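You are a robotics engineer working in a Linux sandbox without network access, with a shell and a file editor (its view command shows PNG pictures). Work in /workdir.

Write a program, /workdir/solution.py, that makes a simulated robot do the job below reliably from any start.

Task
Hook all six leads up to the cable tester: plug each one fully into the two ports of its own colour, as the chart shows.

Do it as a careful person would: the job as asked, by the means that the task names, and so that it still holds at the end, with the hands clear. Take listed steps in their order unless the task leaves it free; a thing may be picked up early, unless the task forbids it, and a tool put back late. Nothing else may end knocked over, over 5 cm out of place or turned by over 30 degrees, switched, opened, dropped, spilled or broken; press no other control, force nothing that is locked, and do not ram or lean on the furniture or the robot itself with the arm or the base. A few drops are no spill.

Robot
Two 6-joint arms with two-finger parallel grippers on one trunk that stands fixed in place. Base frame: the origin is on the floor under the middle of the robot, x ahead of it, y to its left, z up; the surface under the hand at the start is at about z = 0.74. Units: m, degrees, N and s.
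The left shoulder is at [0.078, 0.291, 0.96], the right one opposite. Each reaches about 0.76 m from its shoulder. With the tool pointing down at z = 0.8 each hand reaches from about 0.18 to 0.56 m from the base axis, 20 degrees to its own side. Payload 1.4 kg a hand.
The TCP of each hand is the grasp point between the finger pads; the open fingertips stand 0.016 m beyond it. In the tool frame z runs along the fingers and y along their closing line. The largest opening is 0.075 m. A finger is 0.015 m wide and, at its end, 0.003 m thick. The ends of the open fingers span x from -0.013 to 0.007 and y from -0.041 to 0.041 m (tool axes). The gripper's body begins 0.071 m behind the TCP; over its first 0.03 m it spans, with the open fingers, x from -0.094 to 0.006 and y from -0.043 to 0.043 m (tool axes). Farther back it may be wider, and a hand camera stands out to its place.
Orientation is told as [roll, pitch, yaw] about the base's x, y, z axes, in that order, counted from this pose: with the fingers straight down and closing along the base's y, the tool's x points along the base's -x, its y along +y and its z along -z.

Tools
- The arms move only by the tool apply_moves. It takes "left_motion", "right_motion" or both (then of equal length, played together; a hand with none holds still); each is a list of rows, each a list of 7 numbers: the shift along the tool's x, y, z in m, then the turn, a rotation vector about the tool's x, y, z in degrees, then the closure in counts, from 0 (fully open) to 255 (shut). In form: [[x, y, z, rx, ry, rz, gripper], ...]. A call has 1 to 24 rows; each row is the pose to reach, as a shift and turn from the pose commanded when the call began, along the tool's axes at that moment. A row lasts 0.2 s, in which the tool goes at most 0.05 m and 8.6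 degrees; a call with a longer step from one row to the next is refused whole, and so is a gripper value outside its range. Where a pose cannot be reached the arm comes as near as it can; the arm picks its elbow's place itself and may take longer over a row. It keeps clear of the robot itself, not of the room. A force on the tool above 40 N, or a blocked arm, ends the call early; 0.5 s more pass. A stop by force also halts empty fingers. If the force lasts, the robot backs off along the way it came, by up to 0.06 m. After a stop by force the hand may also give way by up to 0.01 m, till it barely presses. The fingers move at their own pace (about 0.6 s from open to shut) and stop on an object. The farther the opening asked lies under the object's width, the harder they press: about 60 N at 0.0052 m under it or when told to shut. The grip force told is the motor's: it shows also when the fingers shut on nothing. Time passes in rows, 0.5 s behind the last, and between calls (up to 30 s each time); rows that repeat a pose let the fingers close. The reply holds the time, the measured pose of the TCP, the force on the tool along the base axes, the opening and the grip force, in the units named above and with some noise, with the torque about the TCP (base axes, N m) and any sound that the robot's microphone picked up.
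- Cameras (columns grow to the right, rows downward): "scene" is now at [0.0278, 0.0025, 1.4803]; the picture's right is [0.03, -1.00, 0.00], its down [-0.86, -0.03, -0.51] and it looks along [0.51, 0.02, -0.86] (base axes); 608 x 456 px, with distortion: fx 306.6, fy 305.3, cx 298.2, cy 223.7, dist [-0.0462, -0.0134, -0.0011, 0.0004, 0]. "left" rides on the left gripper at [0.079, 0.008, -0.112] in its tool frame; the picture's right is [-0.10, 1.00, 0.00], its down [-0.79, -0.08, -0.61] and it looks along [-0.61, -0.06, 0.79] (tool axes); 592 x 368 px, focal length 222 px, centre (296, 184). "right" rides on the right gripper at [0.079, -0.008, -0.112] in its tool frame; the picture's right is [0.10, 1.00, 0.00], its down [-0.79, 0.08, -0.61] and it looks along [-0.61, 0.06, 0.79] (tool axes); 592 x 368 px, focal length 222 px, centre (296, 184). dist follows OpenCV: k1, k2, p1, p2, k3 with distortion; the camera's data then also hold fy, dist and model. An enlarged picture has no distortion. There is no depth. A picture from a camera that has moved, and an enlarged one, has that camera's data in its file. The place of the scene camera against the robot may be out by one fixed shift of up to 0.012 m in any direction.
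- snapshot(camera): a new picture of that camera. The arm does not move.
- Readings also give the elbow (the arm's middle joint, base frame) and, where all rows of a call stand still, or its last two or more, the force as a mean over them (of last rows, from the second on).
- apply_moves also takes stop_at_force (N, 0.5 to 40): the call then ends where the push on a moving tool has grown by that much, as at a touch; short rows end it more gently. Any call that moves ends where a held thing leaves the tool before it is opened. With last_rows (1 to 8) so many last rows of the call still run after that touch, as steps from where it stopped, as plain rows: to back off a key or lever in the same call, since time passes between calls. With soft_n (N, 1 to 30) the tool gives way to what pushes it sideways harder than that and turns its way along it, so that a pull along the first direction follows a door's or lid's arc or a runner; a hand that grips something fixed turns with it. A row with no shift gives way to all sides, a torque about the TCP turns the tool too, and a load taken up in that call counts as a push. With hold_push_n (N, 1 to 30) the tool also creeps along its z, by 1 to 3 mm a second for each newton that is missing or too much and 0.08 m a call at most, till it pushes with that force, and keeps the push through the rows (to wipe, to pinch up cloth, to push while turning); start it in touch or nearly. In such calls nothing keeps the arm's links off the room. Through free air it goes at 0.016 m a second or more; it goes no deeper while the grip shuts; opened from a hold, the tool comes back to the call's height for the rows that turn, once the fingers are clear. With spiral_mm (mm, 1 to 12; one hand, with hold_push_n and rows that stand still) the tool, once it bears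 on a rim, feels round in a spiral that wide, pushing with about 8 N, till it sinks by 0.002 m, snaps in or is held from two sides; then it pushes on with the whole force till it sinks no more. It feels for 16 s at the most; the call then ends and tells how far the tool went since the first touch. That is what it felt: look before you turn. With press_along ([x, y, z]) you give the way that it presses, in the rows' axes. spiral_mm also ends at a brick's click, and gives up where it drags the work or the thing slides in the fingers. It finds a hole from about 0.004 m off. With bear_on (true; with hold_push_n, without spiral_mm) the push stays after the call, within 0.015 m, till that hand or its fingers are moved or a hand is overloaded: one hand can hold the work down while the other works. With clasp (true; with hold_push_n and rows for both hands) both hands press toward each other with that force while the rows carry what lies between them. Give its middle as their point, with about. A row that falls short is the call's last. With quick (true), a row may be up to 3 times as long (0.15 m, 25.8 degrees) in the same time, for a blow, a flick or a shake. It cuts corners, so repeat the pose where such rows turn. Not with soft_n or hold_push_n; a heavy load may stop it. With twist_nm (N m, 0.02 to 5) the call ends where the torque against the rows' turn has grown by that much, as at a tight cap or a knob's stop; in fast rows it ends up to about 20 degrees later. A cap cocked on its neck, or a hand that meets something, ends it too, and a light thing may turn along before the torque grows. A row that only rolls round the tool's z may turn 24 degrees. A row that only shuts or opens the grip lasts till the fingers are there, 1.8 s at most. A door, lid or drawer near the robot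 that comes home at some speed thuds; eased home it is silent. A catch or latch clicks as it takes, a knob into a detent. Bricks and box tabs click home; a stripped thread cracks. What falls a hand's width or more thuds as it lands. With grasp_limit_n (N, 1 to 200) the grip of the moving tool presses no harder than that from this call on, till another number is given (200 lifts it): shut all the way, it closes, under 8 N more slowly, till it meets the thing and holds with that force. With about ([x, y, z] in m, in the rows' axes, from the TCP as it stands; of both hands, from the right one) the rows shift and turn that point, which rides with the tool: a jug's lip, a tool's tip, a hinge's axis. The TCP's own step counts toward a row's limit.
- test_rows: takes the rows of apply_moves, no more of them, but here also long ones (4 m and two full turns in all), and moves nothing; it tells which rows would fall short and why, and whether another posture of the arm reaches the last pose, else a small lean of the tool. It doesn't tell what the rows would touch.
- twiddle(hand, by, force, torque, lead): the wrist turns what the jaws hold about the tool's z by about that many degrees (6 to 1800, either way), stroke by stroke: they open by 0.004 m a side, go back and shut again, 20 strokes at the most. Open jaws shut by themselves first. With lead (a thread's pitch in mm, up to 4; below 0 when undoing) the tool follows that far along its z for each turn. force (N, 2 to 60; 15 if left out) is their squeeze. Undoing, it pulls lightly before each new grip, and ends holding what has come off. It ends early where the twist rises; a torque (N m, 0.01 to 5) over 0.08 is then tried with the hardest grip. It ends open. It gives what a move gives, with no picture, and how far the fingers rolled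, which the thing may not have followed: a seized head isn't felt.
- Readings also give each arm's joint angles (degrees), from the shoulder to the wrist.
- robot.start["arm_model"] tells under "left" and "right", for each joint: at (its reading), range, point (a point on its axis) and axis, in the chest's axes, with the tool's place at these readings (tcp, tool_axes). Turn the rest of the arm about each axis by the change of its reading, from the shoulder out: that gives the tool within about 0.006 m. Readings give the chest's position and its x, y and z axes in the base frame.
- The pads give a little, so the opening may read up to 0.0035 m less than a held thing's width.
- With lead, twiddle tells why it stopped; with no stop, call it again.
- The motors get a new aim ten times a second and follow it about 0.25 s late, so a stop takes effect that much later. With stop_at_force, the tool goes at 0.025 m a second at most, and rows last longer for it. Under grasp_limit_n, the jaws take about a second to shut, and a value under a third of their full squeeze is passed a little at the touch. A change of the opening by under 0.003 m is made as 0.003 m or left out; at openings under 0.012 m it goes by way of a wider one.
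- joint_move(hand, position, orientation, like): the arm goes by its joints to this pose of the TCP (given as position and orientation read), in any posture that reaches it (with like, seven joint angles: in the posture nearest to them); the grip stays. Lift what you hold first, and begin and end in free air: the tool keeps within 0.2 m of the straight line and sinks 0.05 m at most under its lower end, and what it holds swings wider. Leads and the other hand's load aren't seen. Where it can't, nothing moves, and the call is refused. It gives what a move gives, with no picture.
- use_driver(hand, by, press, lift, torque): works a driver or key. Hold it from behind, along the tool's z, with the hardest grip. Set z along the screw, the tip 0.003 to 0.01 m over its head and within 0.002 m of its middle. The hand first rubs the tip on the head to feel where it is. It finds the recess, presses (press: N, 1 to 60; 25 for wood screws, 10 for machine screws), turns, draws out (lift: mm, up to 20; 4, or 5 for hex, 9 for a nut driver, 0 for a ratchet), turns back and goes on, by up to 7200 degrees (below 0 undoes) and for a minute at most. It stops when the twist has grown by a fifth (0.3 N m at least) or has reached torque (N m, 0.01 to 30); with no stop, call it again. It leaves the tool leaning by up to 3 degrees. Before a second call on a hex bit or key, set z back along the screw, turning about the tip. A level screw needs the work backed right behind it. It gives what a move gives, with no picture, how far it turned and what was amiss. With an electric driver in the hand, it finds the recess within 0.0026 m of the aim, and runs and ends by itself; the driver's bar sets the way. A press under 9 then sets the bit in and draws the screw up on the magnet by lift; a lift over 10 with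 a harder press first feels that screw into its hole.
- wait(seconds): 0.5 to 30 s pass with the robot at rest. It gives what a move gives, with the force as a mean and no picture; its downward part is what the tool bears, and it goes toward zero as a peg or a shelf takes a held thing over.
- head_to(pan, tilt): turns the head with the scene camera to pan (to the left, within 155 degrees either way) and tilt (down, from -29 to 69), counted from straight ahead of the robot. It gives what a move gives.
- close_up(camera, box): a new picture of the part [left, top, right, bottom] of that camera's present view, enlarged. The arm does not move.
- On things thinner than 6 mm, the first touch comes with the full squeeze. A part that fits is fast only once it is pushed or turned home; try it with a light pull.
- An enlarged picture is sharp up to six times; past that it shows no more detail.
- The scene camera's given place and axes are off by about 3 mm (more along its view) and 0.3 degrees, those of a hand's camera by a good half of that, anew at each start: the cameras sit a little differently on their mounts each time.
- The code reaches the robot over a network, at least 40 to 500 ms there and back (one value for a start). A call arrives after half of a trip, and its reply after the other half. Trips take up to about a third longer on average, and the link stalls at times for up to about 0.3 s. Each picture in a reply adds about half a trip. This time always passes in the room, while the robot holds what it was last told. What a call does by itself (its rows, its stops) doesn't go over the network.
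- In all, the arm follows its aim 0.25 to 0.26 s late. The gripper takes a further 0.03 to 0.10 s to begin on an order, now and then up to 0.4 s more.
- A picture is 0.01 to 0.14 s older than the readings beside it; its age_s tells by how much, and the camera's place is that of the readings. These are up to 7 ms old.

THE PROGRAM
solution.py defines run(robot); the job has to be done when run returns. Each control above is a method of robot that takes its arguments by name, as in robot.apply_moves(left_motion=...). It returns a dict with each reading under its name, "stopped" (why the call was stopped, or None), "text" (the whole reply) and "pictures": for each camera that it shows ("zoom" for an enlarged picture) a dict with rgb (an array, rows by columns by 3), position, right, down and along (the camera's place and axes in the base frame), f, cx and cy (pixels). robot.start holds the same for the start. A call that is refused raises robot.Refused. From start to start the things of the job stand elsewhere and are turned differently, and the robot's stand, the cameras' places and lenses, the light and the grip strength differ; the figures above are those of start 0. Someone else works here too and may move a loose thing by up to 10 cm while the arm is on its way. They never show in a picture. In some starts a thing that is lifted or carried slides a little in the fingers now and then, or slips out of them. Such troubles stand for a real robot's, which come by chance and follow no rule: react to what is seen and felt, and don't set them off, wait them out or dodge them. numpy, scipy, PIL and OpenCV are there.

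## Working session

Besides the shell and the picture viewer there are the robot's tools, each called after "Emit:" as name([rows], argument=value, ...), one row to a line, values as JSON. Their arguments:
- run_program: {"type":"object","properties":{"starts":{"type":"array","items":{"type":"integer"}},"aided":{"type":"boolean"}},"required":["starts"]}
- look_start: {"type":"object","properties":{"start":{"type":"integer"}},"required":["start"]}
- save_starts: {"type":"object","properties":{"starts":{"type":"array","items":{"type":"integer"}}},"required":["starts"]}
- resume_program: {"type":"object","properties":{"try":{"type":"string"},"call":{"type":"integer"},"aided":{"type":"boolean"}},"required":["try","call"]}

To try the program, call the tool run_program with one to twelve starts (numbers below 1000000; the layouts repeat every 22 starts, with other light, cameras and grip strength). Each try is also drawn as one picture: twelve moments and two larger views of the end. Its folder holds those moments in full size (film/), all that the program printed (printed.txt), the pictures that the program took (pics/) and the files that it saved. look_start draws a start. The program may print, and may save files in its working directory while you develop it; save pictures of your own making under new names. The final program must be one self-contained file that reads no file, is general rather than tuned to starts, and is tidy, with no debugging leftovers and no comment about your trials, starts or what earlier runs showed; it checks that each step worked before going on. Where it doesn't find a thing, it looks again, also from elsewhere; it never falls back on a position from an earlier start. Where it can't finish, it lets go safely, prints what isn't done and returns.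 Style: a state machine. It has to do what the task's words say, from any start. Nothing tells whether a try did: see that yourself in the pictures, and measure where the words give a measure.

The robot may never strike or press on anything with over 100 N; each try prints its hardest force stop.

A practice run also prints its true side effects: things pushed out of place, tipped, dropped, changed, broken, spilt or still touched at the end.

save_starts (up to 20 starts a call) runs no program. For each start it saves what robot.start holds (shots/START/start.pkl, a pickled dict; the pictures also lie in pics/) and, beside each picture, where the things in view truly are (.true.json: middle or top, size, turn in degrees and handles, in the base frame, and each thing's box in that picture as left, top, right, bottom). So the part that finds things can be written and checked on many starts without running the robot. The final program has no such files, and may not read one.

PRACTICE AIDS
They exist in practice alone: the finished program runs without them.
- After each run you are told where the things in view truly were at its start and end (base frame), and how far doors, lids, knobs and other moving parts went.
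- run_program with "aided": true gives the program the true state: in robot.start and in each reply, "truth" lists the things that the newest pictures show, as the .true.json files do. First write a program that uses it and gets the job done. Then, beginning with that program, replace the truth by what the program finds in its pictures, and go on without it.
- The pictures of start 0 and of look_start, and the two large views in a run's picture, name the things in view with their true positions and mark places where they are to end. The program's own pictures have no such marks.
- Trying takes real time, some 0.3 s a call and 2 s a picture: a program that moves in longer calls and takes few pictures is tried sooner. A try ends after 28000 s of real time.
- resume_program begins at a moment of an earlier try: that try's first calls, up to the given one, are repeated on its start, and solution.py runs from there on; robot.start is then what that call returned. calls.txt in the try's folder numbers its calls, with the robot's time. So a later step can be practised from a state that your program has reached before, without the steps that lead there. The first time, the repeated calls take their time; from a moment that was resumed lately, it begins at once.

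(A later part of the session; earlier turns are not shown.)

Emit:
run_program(starts=[24,26,31,22,27,28,29,32], aided=true)

```text
start 24: the program ran to its end; ended at 642 s after 573 calls; force stops 0; side effects: none; picture: runs/021_start24/film.png
truly, at the start (base frame, m): white lead middle [0.286, -0.061, 0.742]; white plug middle [0.441, -0.089, 0.747], turned -110.0 degrees; white plug middle [0.425, -0.138, 0.747], turned -110.0 degrees; yellow lead middle [0.307, 0.224, 0.742]; yellow plug middle [0.455, 0.216, 0.746], turned -103.0 degrees; yellow plug middle [0.443, 0.165, 0.746], turned -103.0 degrees; green lead middle [0.28, -0.348, 0.742]; green plug middle [0.414, -0.291, 0.746], turned -77.0 degrees; green plug middle [0.426, -0.342, 0.746], turned -77.0 degrees; blue lead middle [0.293, 0.03, 0.742]; blue plug middle [0.433, 0.075, 0.747], turned -81.0 degrees; blue plug middle [0.44, 0.024, 0.747], turned -84.0 degrees; red lead middle [0.289, -0.221, 0.742]; red plug middle [0.433, -0.197, 0.746], turned -91.0 degrees; red plug middle [0.433, -0.249, 0.746], turned -91.0 degrees; black lead middle [0.305, -0.491, 0.742]
truly, at the end (base frame, m): white lead middle [0.437, -0.217, 0.78]; white plug middle [0.497, -0.088, 0.782], turned -90.0 degrees; white plug middle [0.496, -0.438, 0.782], turned -90.0 degrees; yellow lead middle [0.382, -0.172, 0.761]; yellow plug middle [0.492, 0.002, 0.782], turned -89.0 degrees; yellow plug middle [0.492, -0.348, 0.782], turned -90.0 degrees; green lead middle [0.382, -0.218, 0.758]; green plug middle [0.49, -0.043, 0.782], turned -90.0 degrees; green plug middle [0.489, -0.392, 0.782], turned -91.0 degrees; blue lead middle [0.427, -0.072, 0.769]; blue plug middle [0.491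, 0.092, 0.782], turned -90.0 degrees; blue plug middle [0.491, -0.257, 0.782], turned -90.0 degrees; red lead middle [0.381, -0.048, 0.758]; red plug middle [0.488, 0.137, 0.782], turned -89.0 degrees; red plug middle [0.488, -0.212, 0.781], turned -90.0 degrees; black lead middle [0.378, -0.127, 0.761]
All six leads are hooked up.
real 1138 cpu 46

start 26: the program ran to its end; ended at 526 s after 456 calls; force stops 0; side effects: none; picture: runs/021_start26/film.png
truly, at the start (base frame, m): white lead middle [0.328, -0.1, 0.742]; white plug middle [0.47, -0.029, 0.747], turned -73.0 degrees; white plug middle [0.485, -0.078, 0.747], turned -73.0 degrees; yellow lead middle [0.305, 0.181, 0.742]; yellow plug middle [0.436, 0.248, 0.746], turned -73.0 degrees; yellow plug middle [0.451, 0.199, 0.746], turned -73.0 degrees; green lead middle [0.31, -0.271, 0.742]; green plug middle [0.454, -0.249, 0.746], turned -92.0 degrees; green plug middle [0.452, -0.301, 0.746], turned -92.0 degrees; blue lead middle [0.354, 0.053, 0.742]; blue plug middle [0.474, 0.138, 0.747], turned -65.0 degrees; blue plug middle [0.496, 0.091, 0.747], turned -65.0 degrees; red lead middle [0.34, -0.177, 0.742]; red plug middle [0.481, -0.134, 0.746], turned -83.0 degrees; red plug middle [0.487, -0.186, 0.746], turned -83.0 degrees; black lead middle [0.291, -0.399, 0.742]
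truly, at the end (base frame, m): white lead middle [0.49, -0.166, 0.784]; white plug middle [0.547, -0.038, 0.782], turned -90.0 degrees; white plug middle [0.547, -0.388, 0.782], turned -90.0 degrees; yellow lead middle [0.432, -0.122, 0.762]; yellow plug middle [0.542, 0.052, 0.782], turned -90.0 degrees; yellow plug middle [0.542, -0.298, 0.782], turned -90.0 degrees; green lead middle [0.432, -0.168, 0.76]; green plug middle [0.539, 0.007, 0.783], turned -88.0 degrees; green plug middle [0.539, -0.343, 0.782], turned -91.0 degrees; blue lead middle [0.476, -0.021, 0.771]; blue plug middle [0.541, 0.142, 0.782], turned -89.0 degrees; blue plug middle [0.541, -0.207, 0.782], turned -91.0 degrees; red lead middle [0.431, 0.001, 0.758]; red plug middle [0.538, 0.187, 0.782], turned -88.0 degrees; red plug middle [0.538, -0.162, 0.782], turned -90.0 degrees; black lead middle [0.428, -0.078, 0.761]
All six leads are hooked up.
real 938 cpu 35

start 31: the program ran to its end; ended at 1129 s after 921 calls; force stops 0; side effects: none; picture: runs/021_start31/film.png
truly, at the start (base frame, m): white lead middle [0.312, 0.049, 0.742]; white plug middle [0.467, 0.08, 0.747], turned -88.0 degrees; white plug middle [0.469, 0.028, 0.747], turned -88.0 degrees; yellow lead middle [0.343, 0.334, 0.743]; yellow plug middle [0.482, 0.383, 0.746], turned -85.0 degrees; yellow plug middle [0.491, 0.333, 0.746], turned -81.0 degrees; green lead middle [0.305, -0.149, 0.742]; green plug middle [0.45, -0.135, 0.746], turned -95.0 degrees; green plug middle [0.445, -0.187, 0.746], turned -95.0 degrees; blue lead middle [0.374, 0.29, 0.744]; blue plug middle [0.499, 0.214, 0.747], turned -130.0 degrees; blue plug middle [0.466, 0.174, 0.747], turned -132.0 degrees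; red lead middle [0.33, -0.027, 0.742]; red plug middle [0.476, -0.012, 0.746], turned -94.0 degrees; red plug middle [0.472, -0.064, 0.746], turned -94.0 degrees; black lead middle [0.334, -0.251, 0.742]
truly, at the end (base frame, m): white lead middle [0.426, -0.112, 0.759]; white plug middle [0.547, 0.062, 0.782], turned -90.0 degrees; white plug middle [0.547, -0.288, 0.782], turned -90.0 degrees; yellow lead middle [0.366, 0.096, 0.755]; yellow plug middle [0.542, 0.152, 0.782], turned 90.0 degrees; yellow plug middle [0.324, -0.079, 0.746], turned -3.0 degrees; green lead middle [0.431, -0.067, 0.762]; green plug middle [0.54, 0.107, 0.782], turned -90.0 degrees; green plug middle [0.54, -0.242, 0.782], turned -91.0 degrees; blue lead middle [0.431, 0.067, 0.76]; blue plug middle [0.541, 0.242, 0.782], turned -89.0 degrees; blue plug middle [0.541, -0.107, 0.782], turned -91.0 degrees; red lead middle [0.436, 0.09, 0.762]; red plug middle [0.537, 0.287, 0.782], turned -91.0 degrees; red plug middle [0.538, -0.062, 0.781], turned -91.0 degrees; black lead middle [0.299, -0.26, 0.742]
Not plugged in: black SEND, black RETURN, yellow RETURN
real 1497 cpu 82

start 22: the program ran to its end; ended at 737 s after 496 calls; force stops 0; side effects: none; picture: runs/021_start22/film.png
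truly, at the start (base frame, m): white lead middle [0.341, 0.077, 0.743]; white plug middle [0.49, 0.124, 0.747], turned -81.0 degrees; white plug middle [0.501, 0.073, 0.747], turned -87.0 degrees; yellow lead middle [0.359, 0.368, 0.742]; yellow plug middle [0.507, 0.378, 0.746], turned -97.0 degrees; yellow plug middle [0.501, 0.326, 0.746], turned -97.0 degrees; green lead middle [0.34, -0.122, 0.743]; green plug middle [0.485, -0.103, 0.746], turned -92.0 degrees; green plug middle [0.481, -0.154, 0.746], turned -96.0 degrees; blue lead middle [0.328, 0.268, 0.742]; blue plug middle [0.473, 0.241, 0.747], turned -111.0 degrees; blue plug middle [0.455, 0.192, 0.747], turned -111.0 degrees; red lead middle [0.324, 0.037, 0.743]; red plug middle [0.467, 0.021, 0.746], turned -109.0 degrees; red plug middle [0.457, -0.03, 0.746], turned -104.0 degrees; black lead middle [0.324, -0.185, 0.743]
truly, at the end (base frame, m): white lead middle [0.449, -0.026, 0.768]; white plug middle [0.547, 0.112, 0.782], turned -90.0 degrees; white plug middle [0.547, -0.237, 0.782], turned -90.0 degrees; yellow lead middle [0.43, 0.032, 0.764]; yellow plug middle [0.542, 0.202, 0.782], turned -90.0 degrees; yellow plug middle [0.542, -0.147, 0.782], turned -90.0 degrees; green lead middle [0.434, -0.008, 0.764]; green plug middle [0.54, 0.157, 0.782], turned -88.0 degrees; green plug middle [0.54, -0.192, 0.782], turned -89.0 degrees; blue lead middle [0.449, 0.123, 0.757]; blue plug middle [0.541, 0.292, 0.782], turned -90.0 degrees; blue plug middle [0.541, -0.057, 0.782], turned -90.0 degrees; red lead middle [0.438, 0.172, 0.761]; red plug middle [0.538, 0.338, 0.782], turned -90.0 degrees; red plug middle [0.538, -0.012, 0.782], turned -90.0 degrees; black lead middle [0.43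, 0.067, 0.767]
All six leads are hooked up.
real 1078 cpu 42

start 27: the program ran to its end; ended at 908 s after 608 calls; force stops 1, the hardest at 72 N; side effects: none; picture: runs/021_start27/film.png
truly, at the start (base frame, m): white lead middle [0.34, 0.132, 0.743]; white plug middle [0.501, 0.092, 0.747], turned -112.0 degrees; white plug middle [0.464, 0.046, 0.747], turned -107.0 degrees; yellow lead middle [0.322, 0.376, 0.742]; yellow plug middle [0.47, 0.368, 0.746], turned -103.0 degrees; yellow plug middle [0.458, 0.317, 0.746], turned -103.0 degrees; green lead middle [0.364, -0.238, 0.742]; green plug middle [0.5, -0.185, 0.746], turned -79.0 degrees; green plug middle [0.51, -0.236, 0.746], turned -79.0 degrees; blue lead middle [0.339, 0.118, 0.744]; blue plug middle [0.459, 0.201, 0.747], turned -66.0 degrees; blue plug middle [0.482, 0.158, 0.748], turned -60.0 degrees; red lead middle [0.326, -0.089, 0.742]; red plug middle [0.467, -0.05, 0.746], turned -85.0 degrees; red plug middle [0.472, -0.102, 0.746], turned -85.0 degrees; black lead middle [0.323, -0.345, 0.742]
truly, at the end (base frame, m): white lead middle [0.426, -0.11, 0.758]; white plug middle [0.547, 0.062, 0.782], turned -90.0 degrees; white plug middle [0.547, -0.287, 0.782], turned -90.0 degrees; yellow lead middle [0.432, -0.015, 0.764]; yellow plug middle [0.542, 0.152, 0.782], turned -90.0 degrees; yellow plug middle [0.542, -0.197, 0.782], turned -91.0 degrees; green lead middle [0.434, -0.074, 0.761]; green plug middle [0.54, 0.107, 0.782], turned -90.0 degrees; green plug middle [0.54, -0.242, 0.782], turned -90.0 degrees; blue lead middle [0.434, 0.072, 0.76]; blue plug middle [0.541, 0.242, 0.782], turned -89.0 degrees; blue plug middle [0.541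, -0.107, 0.782], turned -91.0 degrees; red lead middle [0.429, 0.106, 0.758]; red plug middle [0.538, 0.287, 0.782], turned -89.0 degrees; red plug middle [0.538, -0.062, 0.781], turned -90.0 degrees; black lead middle [0.426, 0.015, 0.763]
All six leads are hooked up.
real 1224 cpu 57

start 28: the program ran to its end; ended at 1286 s after 957 calls; force stops 1, the hardest at 40 N; side effects: none; picture: runs/021_start28/film.png
truly, at the start (base frame, m): white lead middle [0.325, 0.012, 0.744]; white plug middle [0.473, 0.076, 0.747], turned -74.0 degrees; white plug middle [0.479, 0.028, 0.747], turned -79.0 degrees; yellow lead middle [0.285, 0.336, 0.742]; yellow plug middle [0.438, 0.33, 0.746], turned -99.0 degrees; yellow plug middle [0.417, 0.288, 0.746], turned -101.0 degrees; green lead middle [0.355, -0.144, 0.742]; green plug middle [0.497, -0.173, 0.746], turned -112.0 degrees; green plug middle [0.478, -0.221, 0.746], turned -112.0 degrees; blue lead middle [0.347, 0.253, 0.743]; blue plug middle [0.488, 0.244, 0.747], turned -99.0 degrees; blue plug middle [0.487, 0.192, 0.747], turned -109.0 degrees; red lead middle [0.307, -0.023, 0.744]; red plug middle [0.45, -0.031, 0.746], turned -97.0 degrees; red plug middle [0.446, -0.076, 0.746], turned -104.0 degrees; black lead middle [0.318, -0.366, 0.742]
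truly, at the end (base frame, m): white lead middle [0.449, -0.088, 0.762]; white plug middle [0.547, 0.062, 0.782], turned -90.0 degrees; white plug middle [0.547, -0.287, 0.782], turned 91.0 degrees; yellow lead middle [0.432, -0.022, 0.761]; yellow plug middle [0.542, 0.152, 0.782], turned -89.0 degrees; yellow plug middle [0.542, -0.198, 0.782], turned -90.0 degrees; green lead middle [0.434, -0.059, 0.755]; green plug middle [0.54, 0.107, 0.782], turned -89.0 degrees; green plug middle [0.54, -0.242, 0.782], turned -91.0 degrees; blue lead middle [0.433, 0.069, 0.758]; blue plug middle [0.541, 0.242, 0.782], turned -88.0 degrees; blue plug middle [0.54, -0.108, 0.782], turned -90.0 degrees; red lead middle [0.448, 0.08, 0.762]; red plug middle [0.538, 0.286, 0.782], turned -87.0 degrees; red plug middle [0.536, -0.065, 0.782], turned -84.0 degrees; black lead middle [0.428, 0.022, 0.761]
All six leads are hooked up.
real 2272 cpu 80

start 29: the program ran to its end; ended at 905 s after 615 calls; force stops 0; side effects: none; picture: runs/021_start29/film.png
truly, at the start (base frame, m): white lead middle [0.303, 0.037, 0.744]; white plug middle [0.436, 0.122, 0.747], turned -68.0 degrees; white plug middle [0.451, 0.089, 0.747], turned -64.0 degrees; yellow lead middle [0.343, 0.427, 0.742]; yellow plug middle [0.472, 0.355, 0.746], turned -129.0 degrees; yellow plug middle [0.439, 0.315, 0.746], turned -129.0 degrees; green lead middle [0.366, -0.184, 0.744]; green plug middle [0.506, -0.142, 0.746], turned -84.0 degrees; green plug middle [0.51, -0.194, 0.746], turned -84.0 degrees; blue lead middle [0.342, 0.221, 0.742]; blue plug middle [0.487, 0.247, 0.747], turned -90.0 degrees; blue plug middle [0.487, 0.195, 0.747], turned -90.0 degrees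; red lead middle [0.317, 0.003, 0.744]; red plug middle [0.466, 0.016, 0.746], turned -92.0 degrees; red plug middle [0.456, -0.034, 0.746], turned -91.0 degrees; black lead middle [0.297, -0.249, 0.744]
truly, at the end (base frame, m): white lead middle [0.439, -0.037, 0.761]; white plug middle [0.547, 0.113, 0.782], turned -90.0 degrees; white plug middle [0.546, -0.237, 0.782], turned -90.0 degrees; yellow lead middle [0.431, 0.028, 0.762]; yellow plug middle [0.542, 0.202, 0.782], turned -89.0 degrees; yellow plug middle [0.542, -0.147, 0.782], turned -90.0 degrees; green lead middle [0.436, -0.026, 0.76]; green plug middle [0.54, 0.157, 0.782], turned -90.0 degrees; green plug middle [0.54, -0.192, 0.782], turned -90.0 degrees; blue lead middle [0.434, 0.118, 0.756]; blue plug middle [0.541, 0.292, 0.782], turned -89.0 degrees; blue plug middle [0.541, -0.057, 0.782], turned -91.0 degrees; red lead middle [0.445, 0.144, 0.757]; red plug middle [0.538, 0.337, 0.782], turned -90.0 degrees; red plug middle [0.538, -0.012, 0.782], turned -90.0 degrees; black lead middle [0.428, 0.073, 0.763]
All six leads are hooked up.
real 1297 cpu 56

start 32: the program ran to its end; ended at 856 s after 647 calls; force stops 1, the hardest at 44 N; side effects: none; picture: runs/021_start32/film.png
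truly, at the start (base frame, m): white lead middle [0.326, -0.037, 0.742]; white plug middle [0.481, -0.074, 0.747], turned -113.0 degrees; white plug middle [0.461, -0.121, 0.747], turned -113.0 degrees; yellow lead middle [0.342, 0.217, 0.742]; yellow plug middle [0.49, 0.228, 0.746], turned -96.0 degrees; yellow plug middle [0.484, 0.176, 0.746], turned -96.0 degrees; green lead middle [0.318, -0.418, 0.745]; green plug middle [0.424, -0.319, 0.747], turned -59.0 degrees; green plug middle [0.452, -0.362, 0.747], turned -60.0 degrees; blue lead middle [0.307, 0.021, 0.744]; blue plug middle [0.446, 0.07, 0.747], turned -81.0 degrees; blue plug middle [0.454, 0.019, 0.747], turned -81.0 degrees; red lead middle [0.331, -0.281, 0.744]; red plug middle [0.445, -0.183, 0.746], turned -60.0 degrees; red plug middle [0.464, -0.232, 0.746], turned -64.0 degrees; black lead middle [0.36, -0.397, 0.743]
truly, at the end (base frame, m): white lead middle [0.457, -0.254, 0.765]; white plug middle [0.547, -0.088, 0.782], turned -90.0 degrees; white plug middle [0.547, -0.438, 0.782], turned -90.0 degrees; yellow lead middle [0.432, -0.166, 0.761]; yellow plug middle [0.542, 0.002, 0.782], turned -90.0 degrees; yellow plug middle [0.542, -0.348, 0.782], turned -90.0 degrees; green lead middle [0.432, -0.218, 0.759]; green plug middle [0.54, -0.043, 0.782], turned -90.0 degrees; green plug middle [0.539, -0.392, 0.782], turned -91.0 degrees; blue lead middle [0.445, -0.071, 0.759]; blue plug middle [0.541, 0.092, 0.782], turned -90.0 degrees; blue plug middle [0.54, -0.257, 0.782], turned -93.0 degrees; red lead middle [0.478, -0.086, 0.766]; red plug middle [0.537, 0.136, 0.782], turned -85.0 degrees; red plug middle [0.538, -0.211, 0.781], turned -93.0 degrees; black lead middle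 [0.429, -0.137, 0.765]
All six leads are hooked up.
real 1500 cpu 62
```

```bash
cd /workdir && cat src/10_base.py src/20_things.py src/50_arm.py
```

```text
import cv2
import numpy as np
from scipy.spatial.transform import Rotation

MM = 0.001
UP = np.array([0.0, 0.0, 1.0])


# --------------------------------------------------------------------------
# Poses (4 x 4 matrices)
# --------------------------------------------------------------------------

def rot(vector):
    """Rotation matrix of a rotation vector in radians."""
    return cv2.Rodrigues(np.asarray(vector, float))[0]


def rotvec(matrix):
    return Rotation.from_matrix(matrix[:3, :3]).as_rotvec()


def euler(roll=0.0, pitch=0.0, yaw=0.0):
    return Rotation.from_euler("xyz", [roll, pitch, yaw], degrees=True).as_matrix()


def angles(matrix):
    """Roll, pitch and yaw in degrees."""
    m = matrix
    return np.degrees([np.arctan2(m[2, 1], m[2, 2]), -np.arcsin(np.clip(m[2, 0], -1, 1)),
                       np.arctan2(m[1, 0], m[0, 0])])


def heading(frame):
    return float(np.degrees(np.arctan2(frame[1, 0], frame[0, 0])))


def pose(position=(0, 0, 0), rotation=None):
    out = np.eye(4)
    out[:3, 3] = position
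    if rotation is not None:
        out[:3, :3] = rotation
    return out


def level(place, height, yaw):
    """The level pose with this heading at a height over a place."""
    return pose([place[0], place[1], height], euler(yaw=yaw))


def at_height(frame, height):
    return shifted(frame, [0, 0, height - frame[2, 3]])


def inv(frame):
    return pose(-frame[:3, :3].T @ frame[:3, 3], frame[:3, :3].T)


def apply(frame, points):
    return np.asarray(points, float) @ frame[:3, :3].T + frame[:3, 3]


def apply_each(frames, points):
    return points @ frames[:, :3, :3].transpose(0, 2, 1) + frames[:, None, :3, 3]


def shifted(frame, shift):
    """The pose moved along the outer frame's axes."""
    return pose(shift) @ frame


def nudged(frame, delta):
    """The pose shifted and turned along its own axes."""
    return frame @ pose(delta[:3], rot(delta[3:]))


def offset(frame, other):
    """The nudge that takes one pose to the other."""
    between = inv(frame) @ other
    return np.r_[between[:3, 3], rotvec(between)]


def spread(mm, degrees):
    """Six standard deviations of a pose, in metres and radians."""
    return np.r_[np.broadcast_to(mm, 3) * MM, np.radians(np.broadcast_to(degrees, 3))]


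def unit(vectors):
    vectors = np.asarray(vectors, float)
    return vectors / (np.linalg.norm(vectors, axis=-1, keepdims=True) + 1e-12)


def wrap(degrees):
    return (degrees + 180.0) % 360.0 - 180.0


# --------------------------------------------------------------------------
# The things of the job. The world frame is the tester's: its origin lies on
# the table, midway along the front of the two boxes; x goes into the ports.
# --------------------------------------------------------------------------

COLOURS = ("red", "blue", "black", "yellow", "green", "white")
BOXES = {"SEND": 0.175, "RETURN": -0.175}
BOX_WIDTH, BOX_HEIGHT, BOX_DEPTH = 0.286, 0.088, 0.1
PORT_HEIGHT = 0.042
CABLE_LENGTH = 0.47
TABLE_HEIGHT = 0.74
BEHIND_BOXES = np.array([[0.07, -0.32, 0.0], [0.3, 0.32, 0.12]])    # the tester's own case and the chart
PORTS = {(colour, box): np.array([0.0, middle + 0.1125 - 0.045 * i, PORT_HEIGHT])
         for box, middle in BOXES.items() for i, colour in enumerate(COLOURS)}
PAINT = {"red": (150, 42, 38), "blue": (42, 70, 130), "black": (42, 40, 40),
         "yellow": (160, 130, 35), "green": (42, 115, 60), "white": (165, 160, 158),
         "grey": (108, 108, 113), "plate": (138, 138, 143),
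         "table": (135, 123, 105), "finger": (50, 48, 48)}
# The saturations between which a colour begins to count: as a rule, and on a plug's face that glare has paled.
VIVID = {"red": (0.22, 0.44), "blue": (0.09, 0.25), "green": (0.09, 0.25), "yellow": (0.27, 0.43)}
PALE = {"red": (0.14, 0.27), "blue": (0.04, 0.14), "green": (0.03, 0.14), "yellow": (0.19, 0.31)}


class PlugKind:
    """A plug's shape. Its frame sits at the body's front, x along the pin."""

    def __init__(self, length, width, height, pin, is_round=False):
        self.length, self.width, self.height, self.pin = np.array([length, width, height, pin]) * MM
        self.is_round = is_round
        bevel = (0.8 if is_round else 1.5) * MM
        turn = np.linspace(0, 2 * np.pi, 32, endpoint=False) + np.pi / 32
        ring = np.c_[0 * turn, np.cos(turn), np.sin(turn)]
        core = (ring if is_round else np.sign(ring)) * (np.array([0, self.width, self.height]) / 2 - bevel)
        self.body = np.vstack([core + bevel * np.cos(a) * ring + [x + side * bevel * np.sin(a), 0, 0]
                               for x, side in ((-bevel, 1), (bevel - self.length, -1))
                               for a in np.radians([0, 25, 55, 90])])
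        self.sleeve = np.vstack([ring * 3.9 * MM - [self.length, 0, 0],
                                 ring * 3.0 * MM - [self.length + 10 * MM, 0, 0]])
        self.middle = np.array([-self.length / 2, 0, 0])
        self.tail = np.array([-self.length - 10 * MM, 0, 0])


PLUGS = {"red": PlugKind(32, 18, 12, 9), "blue": PlugKind(30, 16, 14, 13),
         "black": PlugKind(34, 21, 12, 8), "yellow": PlugKind(32, 12, 12, 12, True),
         "green": PlugKind(32, 13, 13, 8, True), "white": PlugKind(38, 14, 14, 28, True)}
SIDEWAYS = {colour: PlugKind(*np.array([kind.length, kind.height, kind.width, kind.pin]) / MM)
            for colour, kind in PLUGS.items() if not kind.is_round}


def other_box(box):
    return next(name for name in BOXES if name != box)


def box_block(box):
    """The lowest and the highest corner of a box."""
    return np.array([[0, BOXES[box] - BOX_WIDTH / 2, 0], [BOX_DEPTH, BOXES[box] + BOX_WIDTH / 2, BOX_HEIGHT]])


def plug_block(colour, box):
    """The lowest and the highest corner of a plug that sits in its port."""
    kind = PLUGS[colour]
    half = np.array([0, kind.width, kind.height]) / 2
    return PORTS[colour, box] + np.array([kind.tail - half, half])


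def corners(block):
    return np.stack(np.meshgrid(*block.T), -1).reshape(-1, 3)


# --------------------------------------------------------------------------
# The arms. A hand's pose is that of its "pinch": the lowest corner of the
# fingertips, with x ahead and z up while the tool leans as it does for plugging.
# --------------------------------------------------------------------------

JOINTS = [0, 1, 3, 4, 5, 6]
FINGERS_DOWN = np.diag([-1.0, 1.0, -1.0])
LEAN = 40.0
PINCH = pose([0.007, 0.0, 0.016], (euler(pitch=-LEAN) @ FINGERS_DOWN).T)
FULL_OPENING = 0.075
DEAD_BAND = np.radians([0.21, 0.33, 0.1, 0.7, 0.55, 0.6])   # command to joint
BACKLASH = np.radians([0.15, 0, 0, 0, 0, 0])                # reading to joint
STIFFNESS = np.array([350, 350, 350, 12, 12, 12])           # N m per radian
LEAST_BEND = np.radians(27)                                 # of the elbow, for work
MOST_ACROSS = np.radians(61)                                # of the arm, in front of the trunk
STAND = np.array([[-0.3, -0.55, 0.0], [0.2, 0.55, 0.865]])  # the robot's own, with a margin
HAND_RADIUS = 0.056
RUN_UP = np.radians([0.9, 1.3, 0.6, 2.1, 1.8, 1.8])         # more than any joint's dead band
END_MARGIN = np.radians(3)
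SLACK_LIMIT = np.radians([1.2, 1.5, 1.5, 4, 4, 4])
FINGER = np.array([[-34, 17.5, 39.7], [-18.3, 7.7, 21.3], [-1.9, 2.9, 1.8], [0, 1.5, 0],
                   [1, -0.1, 1.2], [7.3, -0.2, 8.6], [8.9, 0.3, 39]]) * MM


def finger_outline(opening):
    """The two fingers' edges as the hand's camera sees them."""
    chain = FINGER + [0, opening / 2, 0]
    return Outline([(a, b, "finger", "table", int(np.linalg.norm(b - a) / (1.5 * MM)) - 2)
                    for side in (chain, chain[::-1] * [1, -1, 1]) for a, b in zip(side[1:], side)])


class Link:
    """The robot, with its newest readings and the sounds that it has heard."""

    def __init__(self, robot):
        self.robot = robot
        self.readings = robot.start
        self.sounds = ""

    def call(self, control, **arguments):
        reply = getattr(self.robot, control)(**arguments)
        if "left_position" in reply:
            self.readings = reply
        self.sounds += str(reply.get("heard") or "")
        return reply

    def snapshot(self, camera):
        return View(self.call("snapshot", camera=camera)["pictures"][camera])

    def close_up(self, camera, box):
        return View(self.call("close_up", camera=camera, box=box)["pictures"]["zoom"])


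class Chain:
    """An arm's kinematics: joint angles in radians to the pinch in the base frame."""

    def __init__(self, start, side):
        model = start["arm_model"][side]
        chest = pose(start["chest position"], Rotation.from_matrix(np.array(start["chest axes"]).T).as_matrix())
        self.home = np.radians(model["at"])[JOINTS]
        self.limits = np.radians(model["range"])[JOINTS]
        self.limits[2, 0] = max(self.limits[2, 0], np.radians(16))
        self.points = apply(chest, np.array(model["point"])[JOINTS])
        self.axes = unit(np.array(model["axis"])[JOINTS] @ chest[:3, :3].T)
        tool = pose(model["tcp"], Rotation.from_matrix(np.array(model["tool_axes"]).T).as_matrix())
        self.end = chest @ tool @ PINCH

    def motion(self, joints):
        """The pinch's pose, and its motion along its own axes per turn of each joint."""
        frame, points, axes = np.eye(4), [], []
        for point, axis, turn in zip(self.points, self.axes, joints - self.home):
            points.append(apply(frame, point))
            axes.append(frame[:3, :3] @ axis)
            rotation = rot(axis * turn)
            frame = frame @ pose(point - rotation @ point, rotation)
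        frame = frame @ self.end
        swing = np.cross(axes, frame[:3, 3] - np.array(points))
        return frame, np.hstack([swing @ frame[:3, :3], axes @ frame[:3, :3]]).T

    def forward(self, joints):
        return self.motion(joints)[0]

    def facing(self, point):
        """A bent posture turned toward a point, for a search of joint angles to start from."""
        way = point - self.points[0]
        return np.r_[np.arctan2(way[1], way[0]) * self.axes[0, 2], np.radians([30, 80, 40, 90, 0])]

    def solve(self, target, seed, errors=0.0, margin=0.0):
        """Joint angles for a pose of the pinch, and whether they reach it. At a joint's end, position goes first."""
        joints, scale = np.array(seed), np.array([1, 1, 1, 0.2, 0.2, 0.2])
        low, high = (self.limits + [margin, -margin]).T

        def best_step(slope, miss, weights):
            weighted = slope.T * weights ** 2
            return np.linalg.solve(weighted @ slope + (weights[-1] / 20) ** 2 * np.eye(6), weighted @ miss)

        for _ in range(25):
            joints = np.clip(joints, low, high)
            frame, slope = self.motion(joints + errors)
            miss = offset(frame, target)
            step = best_step(slope, miss, scale)
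            free = np.where(step < 0, joints > low, joints < high)
            if not free.all():
                step = best_step(slope * free, miss, scale ** 2)
            if np.abs(step).max() < 5e-5:
                break
            joints = joints + step * min(1, 0.3 / np.abs(step).max())
        return np.clip(joints, low, high), np.linalg.norm(miss * scale) < 0.5 * MM


class Arm:
    """An arm that learns from its camera how its true pose differs from its readings."""

    def __init__(self, link, side):
        start = link.robot.start
        self.link, self.side = link, side
        self.outward = 1 if side == "left" else -1
        self.chain = Chain(start, side)
        self.lens = View(start["pictures"][side])
        self.read_mount = inv(self.chain.end) @ self.lens.read
        self.mount = self.read_mount.copy()
        self.base = np.eye(4)
        self.errors = np.zeros(12)
        self.doubt = np.diag(np.r_[spread(7, 0.7), np.radians([2.5] * 6)] ** 2)
        self.play = np.zeros(6)
        self.joints = self.chain.home.copy()
        self.command = self.chain.home.copy()
        self.sag = np.zeros(6)      # how far the joints trail their commands beyond the dead band
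        self.opening = FULL_OPENING

    # -- Where the hand is

    def reading(self, name):
        return self.link.readings[f"{self.side}_{name}"]

    def note_readings(self):
        """Returns the joint angles as read; the joints themselves trail them by their backlash."""
        tool = pose(self.reading("position"), euler(*self.reading("orientation")) @ FINGERS_DOWN)
        read = self.chain.solve(tool @ PINCH, np.radians(self.reading("joint angles"))[JOINTS])[0]
        self.joints = np.clip(self.joints, read - BACKLASH, read + BACKLASH)
        return read

    def note_view(self, view):
        read = self.chain.solve(view.read @ inv(self.read_mount), self.joints)[0]
        self.joints = np.clip(self.joints, read - BACKLASH, read + BACKLASH)
        return view

    def modelled(self, joints, errors):
        return nudged(self.base, errors[:6]) @ self.chain.forward(joints + errors[6:])

    @property
    def pinch(self):
        return nudged(self.modelled(self.joints, self.errors), self.play)

    @property
    def camera(self):
        return self.pinch @ self.mount

    def joints_for(self, target, seed=None):
        """The readings at which the pinch truly has this pose, and whether there are any."""
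        goal = inv(nudged(self.base, self.errors[:6])) @ target @ inv(nudged(np.eye(4), self.play))
        return self.chain.solve(goal, self.joints if seed is None else seed, self.errors[6:], END_MARGIN)

    def reaches(self, target):
        """Whether the hand can work in this pose, with a bent elbow and clear of the robot's stand."""
        joints, reached = self.joints_for(target, self.chain.facing(apply(inv(self.base), target[:3, 3])))
        pinch = self.chain.forward(joints)
        camera = (pinch @ self.mount)[:3, 3]
        way = pinch[:2, 3] - self.chain.points[0, :2]
        return (reached and joints[2] > LEAST_BEND and np.arctan2(-self.outward * way[1], way[0]) < MOST_ACROSS
                and pinch[0, 3] > STAND[1, 0] + HAND_RADIUS
                and not np.all((STAND[0] < camera) & (camera < STAND[1])))

    def learn(self, seen, information):
        """Kalman update of the base and joint errors from a pose that the camera measured."""
        expected = self.modelled(self.joints, self.errors)
        slope = np.stack([offset(expected, self.modelled(self.joints, self.errors + d)) / 1e-5
                          for d in np.eye(12) * 1e-5], 1)
        slack = np.diag(spread(1.2, 0.2) ** 2)
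        noise = np.linalg.inv(information + np.diag(spread(50, 20) ** -2.0)) + slack
        self.doubt += np.diag(np.r_[spread(0.1, 0.01), np.radians([0.02] * 6)] ** 2)
        gain = self.doubt @ slope.T @ np.linalg.inv(slope @ self.doubt @ slope.T + noise)
        self.errors += gain @ offset(expected, seen)
        self.doubt -= gain @ slope @ self.doubt
        self.play = slack @ np.linalg.solve(noise, offset(self.modelled(self.joints, self.errors), seen))

    def look(self, learn=True):
        """The pinch's pose by the ports in a new picture, or None if it shows too little of them."""
        view, prior = self.note_view(self.link.snapshot(self.side)), self.pinch
        unsure = self.doubt[11, 11] > np.radians(2) ** 2
        doubt = spread(15, 5) if unsure else spread(5, 1.5)
        for search in ((True,) if unsure else (False, True)):
            start = search_camera(view, self.camera) @ inv(self.mount) if search else prior
            seen, information, agreeing = fit_edges([view], PORT_OUTLINE.find, lambda p: inv(p @ self.mount),
                                                    start, prior, doubt, (7, 4, 2))
            if len(agreeing) >= (150 if search else 70) and np.all(np.abs(offset(prior, seen)) < 3 * doubt):
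                tag(prior=prior, seen=seen, n=len(agreeing), mount=self.mount)
                if search or np.abs(offset(prior, seen)[:3]).max() > 4 * MM: log("  look", search, len(agreeing), show(offset(prior, seen)))
                if learn:
                    self.learn(seen, information)
                return self.pinch if learn else seen
        log("  look failed", len(agreeing), show(prior))
        return None

    def zoom(self, point, power):
        """A close-up round a point given in the pinch's frame."""
        box = self.lens.box_around(self.lens.project(apply(inv(self.mount), point)), power)
        return self.note_view(self.link.close_up(self.side, box))

    def find_mount(self):
        """Finds the camera's true place on the hand from the outline of the open fingers."""
        outline = finger_outline(self.reading("gripper_width"))
        pixels, normals = outline.seen(self.lens, inv(self.read_mount))
        view = self.link.close_up(self.side, self.lens.box_around(pixels.mean(0), 2.2))
        choices = pose_grid([span(0.008, 0.001), span(0.008, 0.001), span(0.008, 0.002)], [0, 0, 0]) @ inv(self.read_mount)
        pixels, light = view.project_each(choices, outline.points), log_colour(view.rgb.mean(2))
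        contrast = sample(light, pixels + 3 * normals) - sample(light, pixels - 3 * normals)
        start = inv(choices[np.argmax(np.clip(contrast, 0, 0.6).sum(1))])
        mount, _, agreeing = fit_edges([view], outline.find, inv, start, self.read_mount, spread(4, 0.1), (4, 2))
        log("mount", self.side, show(offset(self.read_mount, mount)), len(agreeing), len(outline.points))
        if len(agreeing) < 0.6 * len(outline.points):
            return False
        self.mount = mount
        return True

    # -- Moving

    def play_rows(self, commands, **options):
        """Commands these joint angles in steps that the robot accepts. False if it fell short."""
        path, last = [], self.command
        for command in np.clip(commands, *(self.chain.limits + np.radians([0.5, -0.5])).T):
            step = offset(self.chain.forward(last), self.chain.forward(command))
            count = int(max(np.linalg.norm(step[:3]) / 0.04, np.degrees(np.linalg.norm(step[3:])) / 8.0)) + 1
            path += list(np.linspace(last, command, count + 1)[1:])
            last = command
        closure = float(255 * np.clip(1 - self.opening / FULL_OPENING, 0, 1))
        for first in range(0, len(path), 24):
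            part = path[first:first + 24]
            origin, *tools = (self.chain.forward(command) @ inv(PINCH) for command in [self.command] + part)
            steps = [offset(origin, tool) for tool in tools]
            rows = [[*map(float, step[:3]), *map(float, np.degrees(step[3:])), closure] for step in steps]
            reply = self.link.call("apply_moves", **{f"{self.side}_motion": rows}, **options)
            stopped = reply["stopped"] or "out of reach" in reply["text"]
            for command in part:
                self.joints = np.clip(self.joints, command - DEAD_BAND, command + DEAD_BAND)
            read = self.note_readings()
            self.command = read if stopped else part[-1]
            if stopped:
                return False
        return True

    def follow(self, targets, loads=None, **options):
        """Goes through true poses, one to a row, each with a force and torque to exert there."""
        commands, last = [], self.joints
        lead = np.clip(self.command - self.sag - self.joints, -DEAD_BAND, DEAD_BAND)
        for target, load in zip(targets, np.zeros((len(targets), 6)) if loads is None else loads):
            goal = self.joints_for(target, last)[0]
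            lead = np.clip(lead + 6 * (goal - last), -DEAD_BAND, DEAD_BAND)
            commands.append(goal + self.sag + lead + self.chain.motion(goal)[1].T @ load / STIFFNESS)
            last = goal
        return self.play_rows(commands, **options)

    def move(self, *targets, pace=0.03, **options):
        """Moves the pinch in straight lines through true poses and lets it come to rest."""
        path, last = [], self.pinch
        for target in targets:
            step = offset(last, target)
            count = int(max(np.linalg.norm(step[:3]), 0.25 * np.linalg.norm(step[3:])) / pace) + 1
            path += [nudged(last, step * (i + 1) / count) for i in range(count)]
            last = target
        return self.follow(path + path[-1:], **options)

    def lower(self, target):
        """Goes down to a pose, or as far as the table and what lies on it allow."""
        self.move(shifted(target, 0.016 * UP), shifted(target, 0.011 * UP), pace=0.008)
        for _ in range(2):
            if self.move(target, pace=0.0022, stop_at_force=9) or self.pinch[2, 3] < target[2, 3] + 4 * MM:
                break

    def settle(self, target):
        """Comes up to a pose with every joint's friction taken up toward the ports, and learns the sag there."""
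        goal = self.joints_for(target)[0]
        travel = goal - self.joints_for(shifted(target, [-7 * MM, 0, 0]), goal)[0]
        lead = np.sign(travel) * DEAD_BAND
        run_up = np.sign(travel) * np.maximum(RUN_UP, np.abs(travel) + 2 * DEAD_BAND)
        if self.play_rows([goal + self.sag + lead - share * run_up for share in (1, 1, 0.6, 0.3, 0.1, 0, 0)]):
            self.sag = self.command - lead - self.joints

    def grip(self, opening):
        self.opening = opening
        self.play_rows([self.command])

    def take_up_slack(self):
        """In free air the joints are near the robot's command, so a kept one that is far off is stale."""
        if np.any(np.abs(self.command - self.joints) > SLACK_LIMIT):
            log("  SLACK", np.degrees(self.command - self.joints))
            self.command, self.sag = self.joints.copy(), np.zeros(6)

    def swing_to(self, aim):
        """Goes by the joints to a pose of the base frame."""
        tool, joints = aim @ inv(PINCH), self.chain.solve(aim, self.chain.facing(aim[:3, 3]))[0]
        stopped = self.link.call("joint_move", hand=self.side, position=tool[:3, 3].tolist(),
                                 orientation=angles(tool[:3, :3] @ FINGERS_DOWN).tolist(),
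                                 like=np.insert(np.degrees(joints), 2, 0.0).tolist())["stopped"]
        read = self.note_readings()
        self.command, self.sag = read if stopped else joints, np.zeros(6)
        return not stopped

    def park(self):
        return self.swing_to(pose([0.25, 0.5 * self.outward, 1.0], euler(pitch=LEAN)))
```

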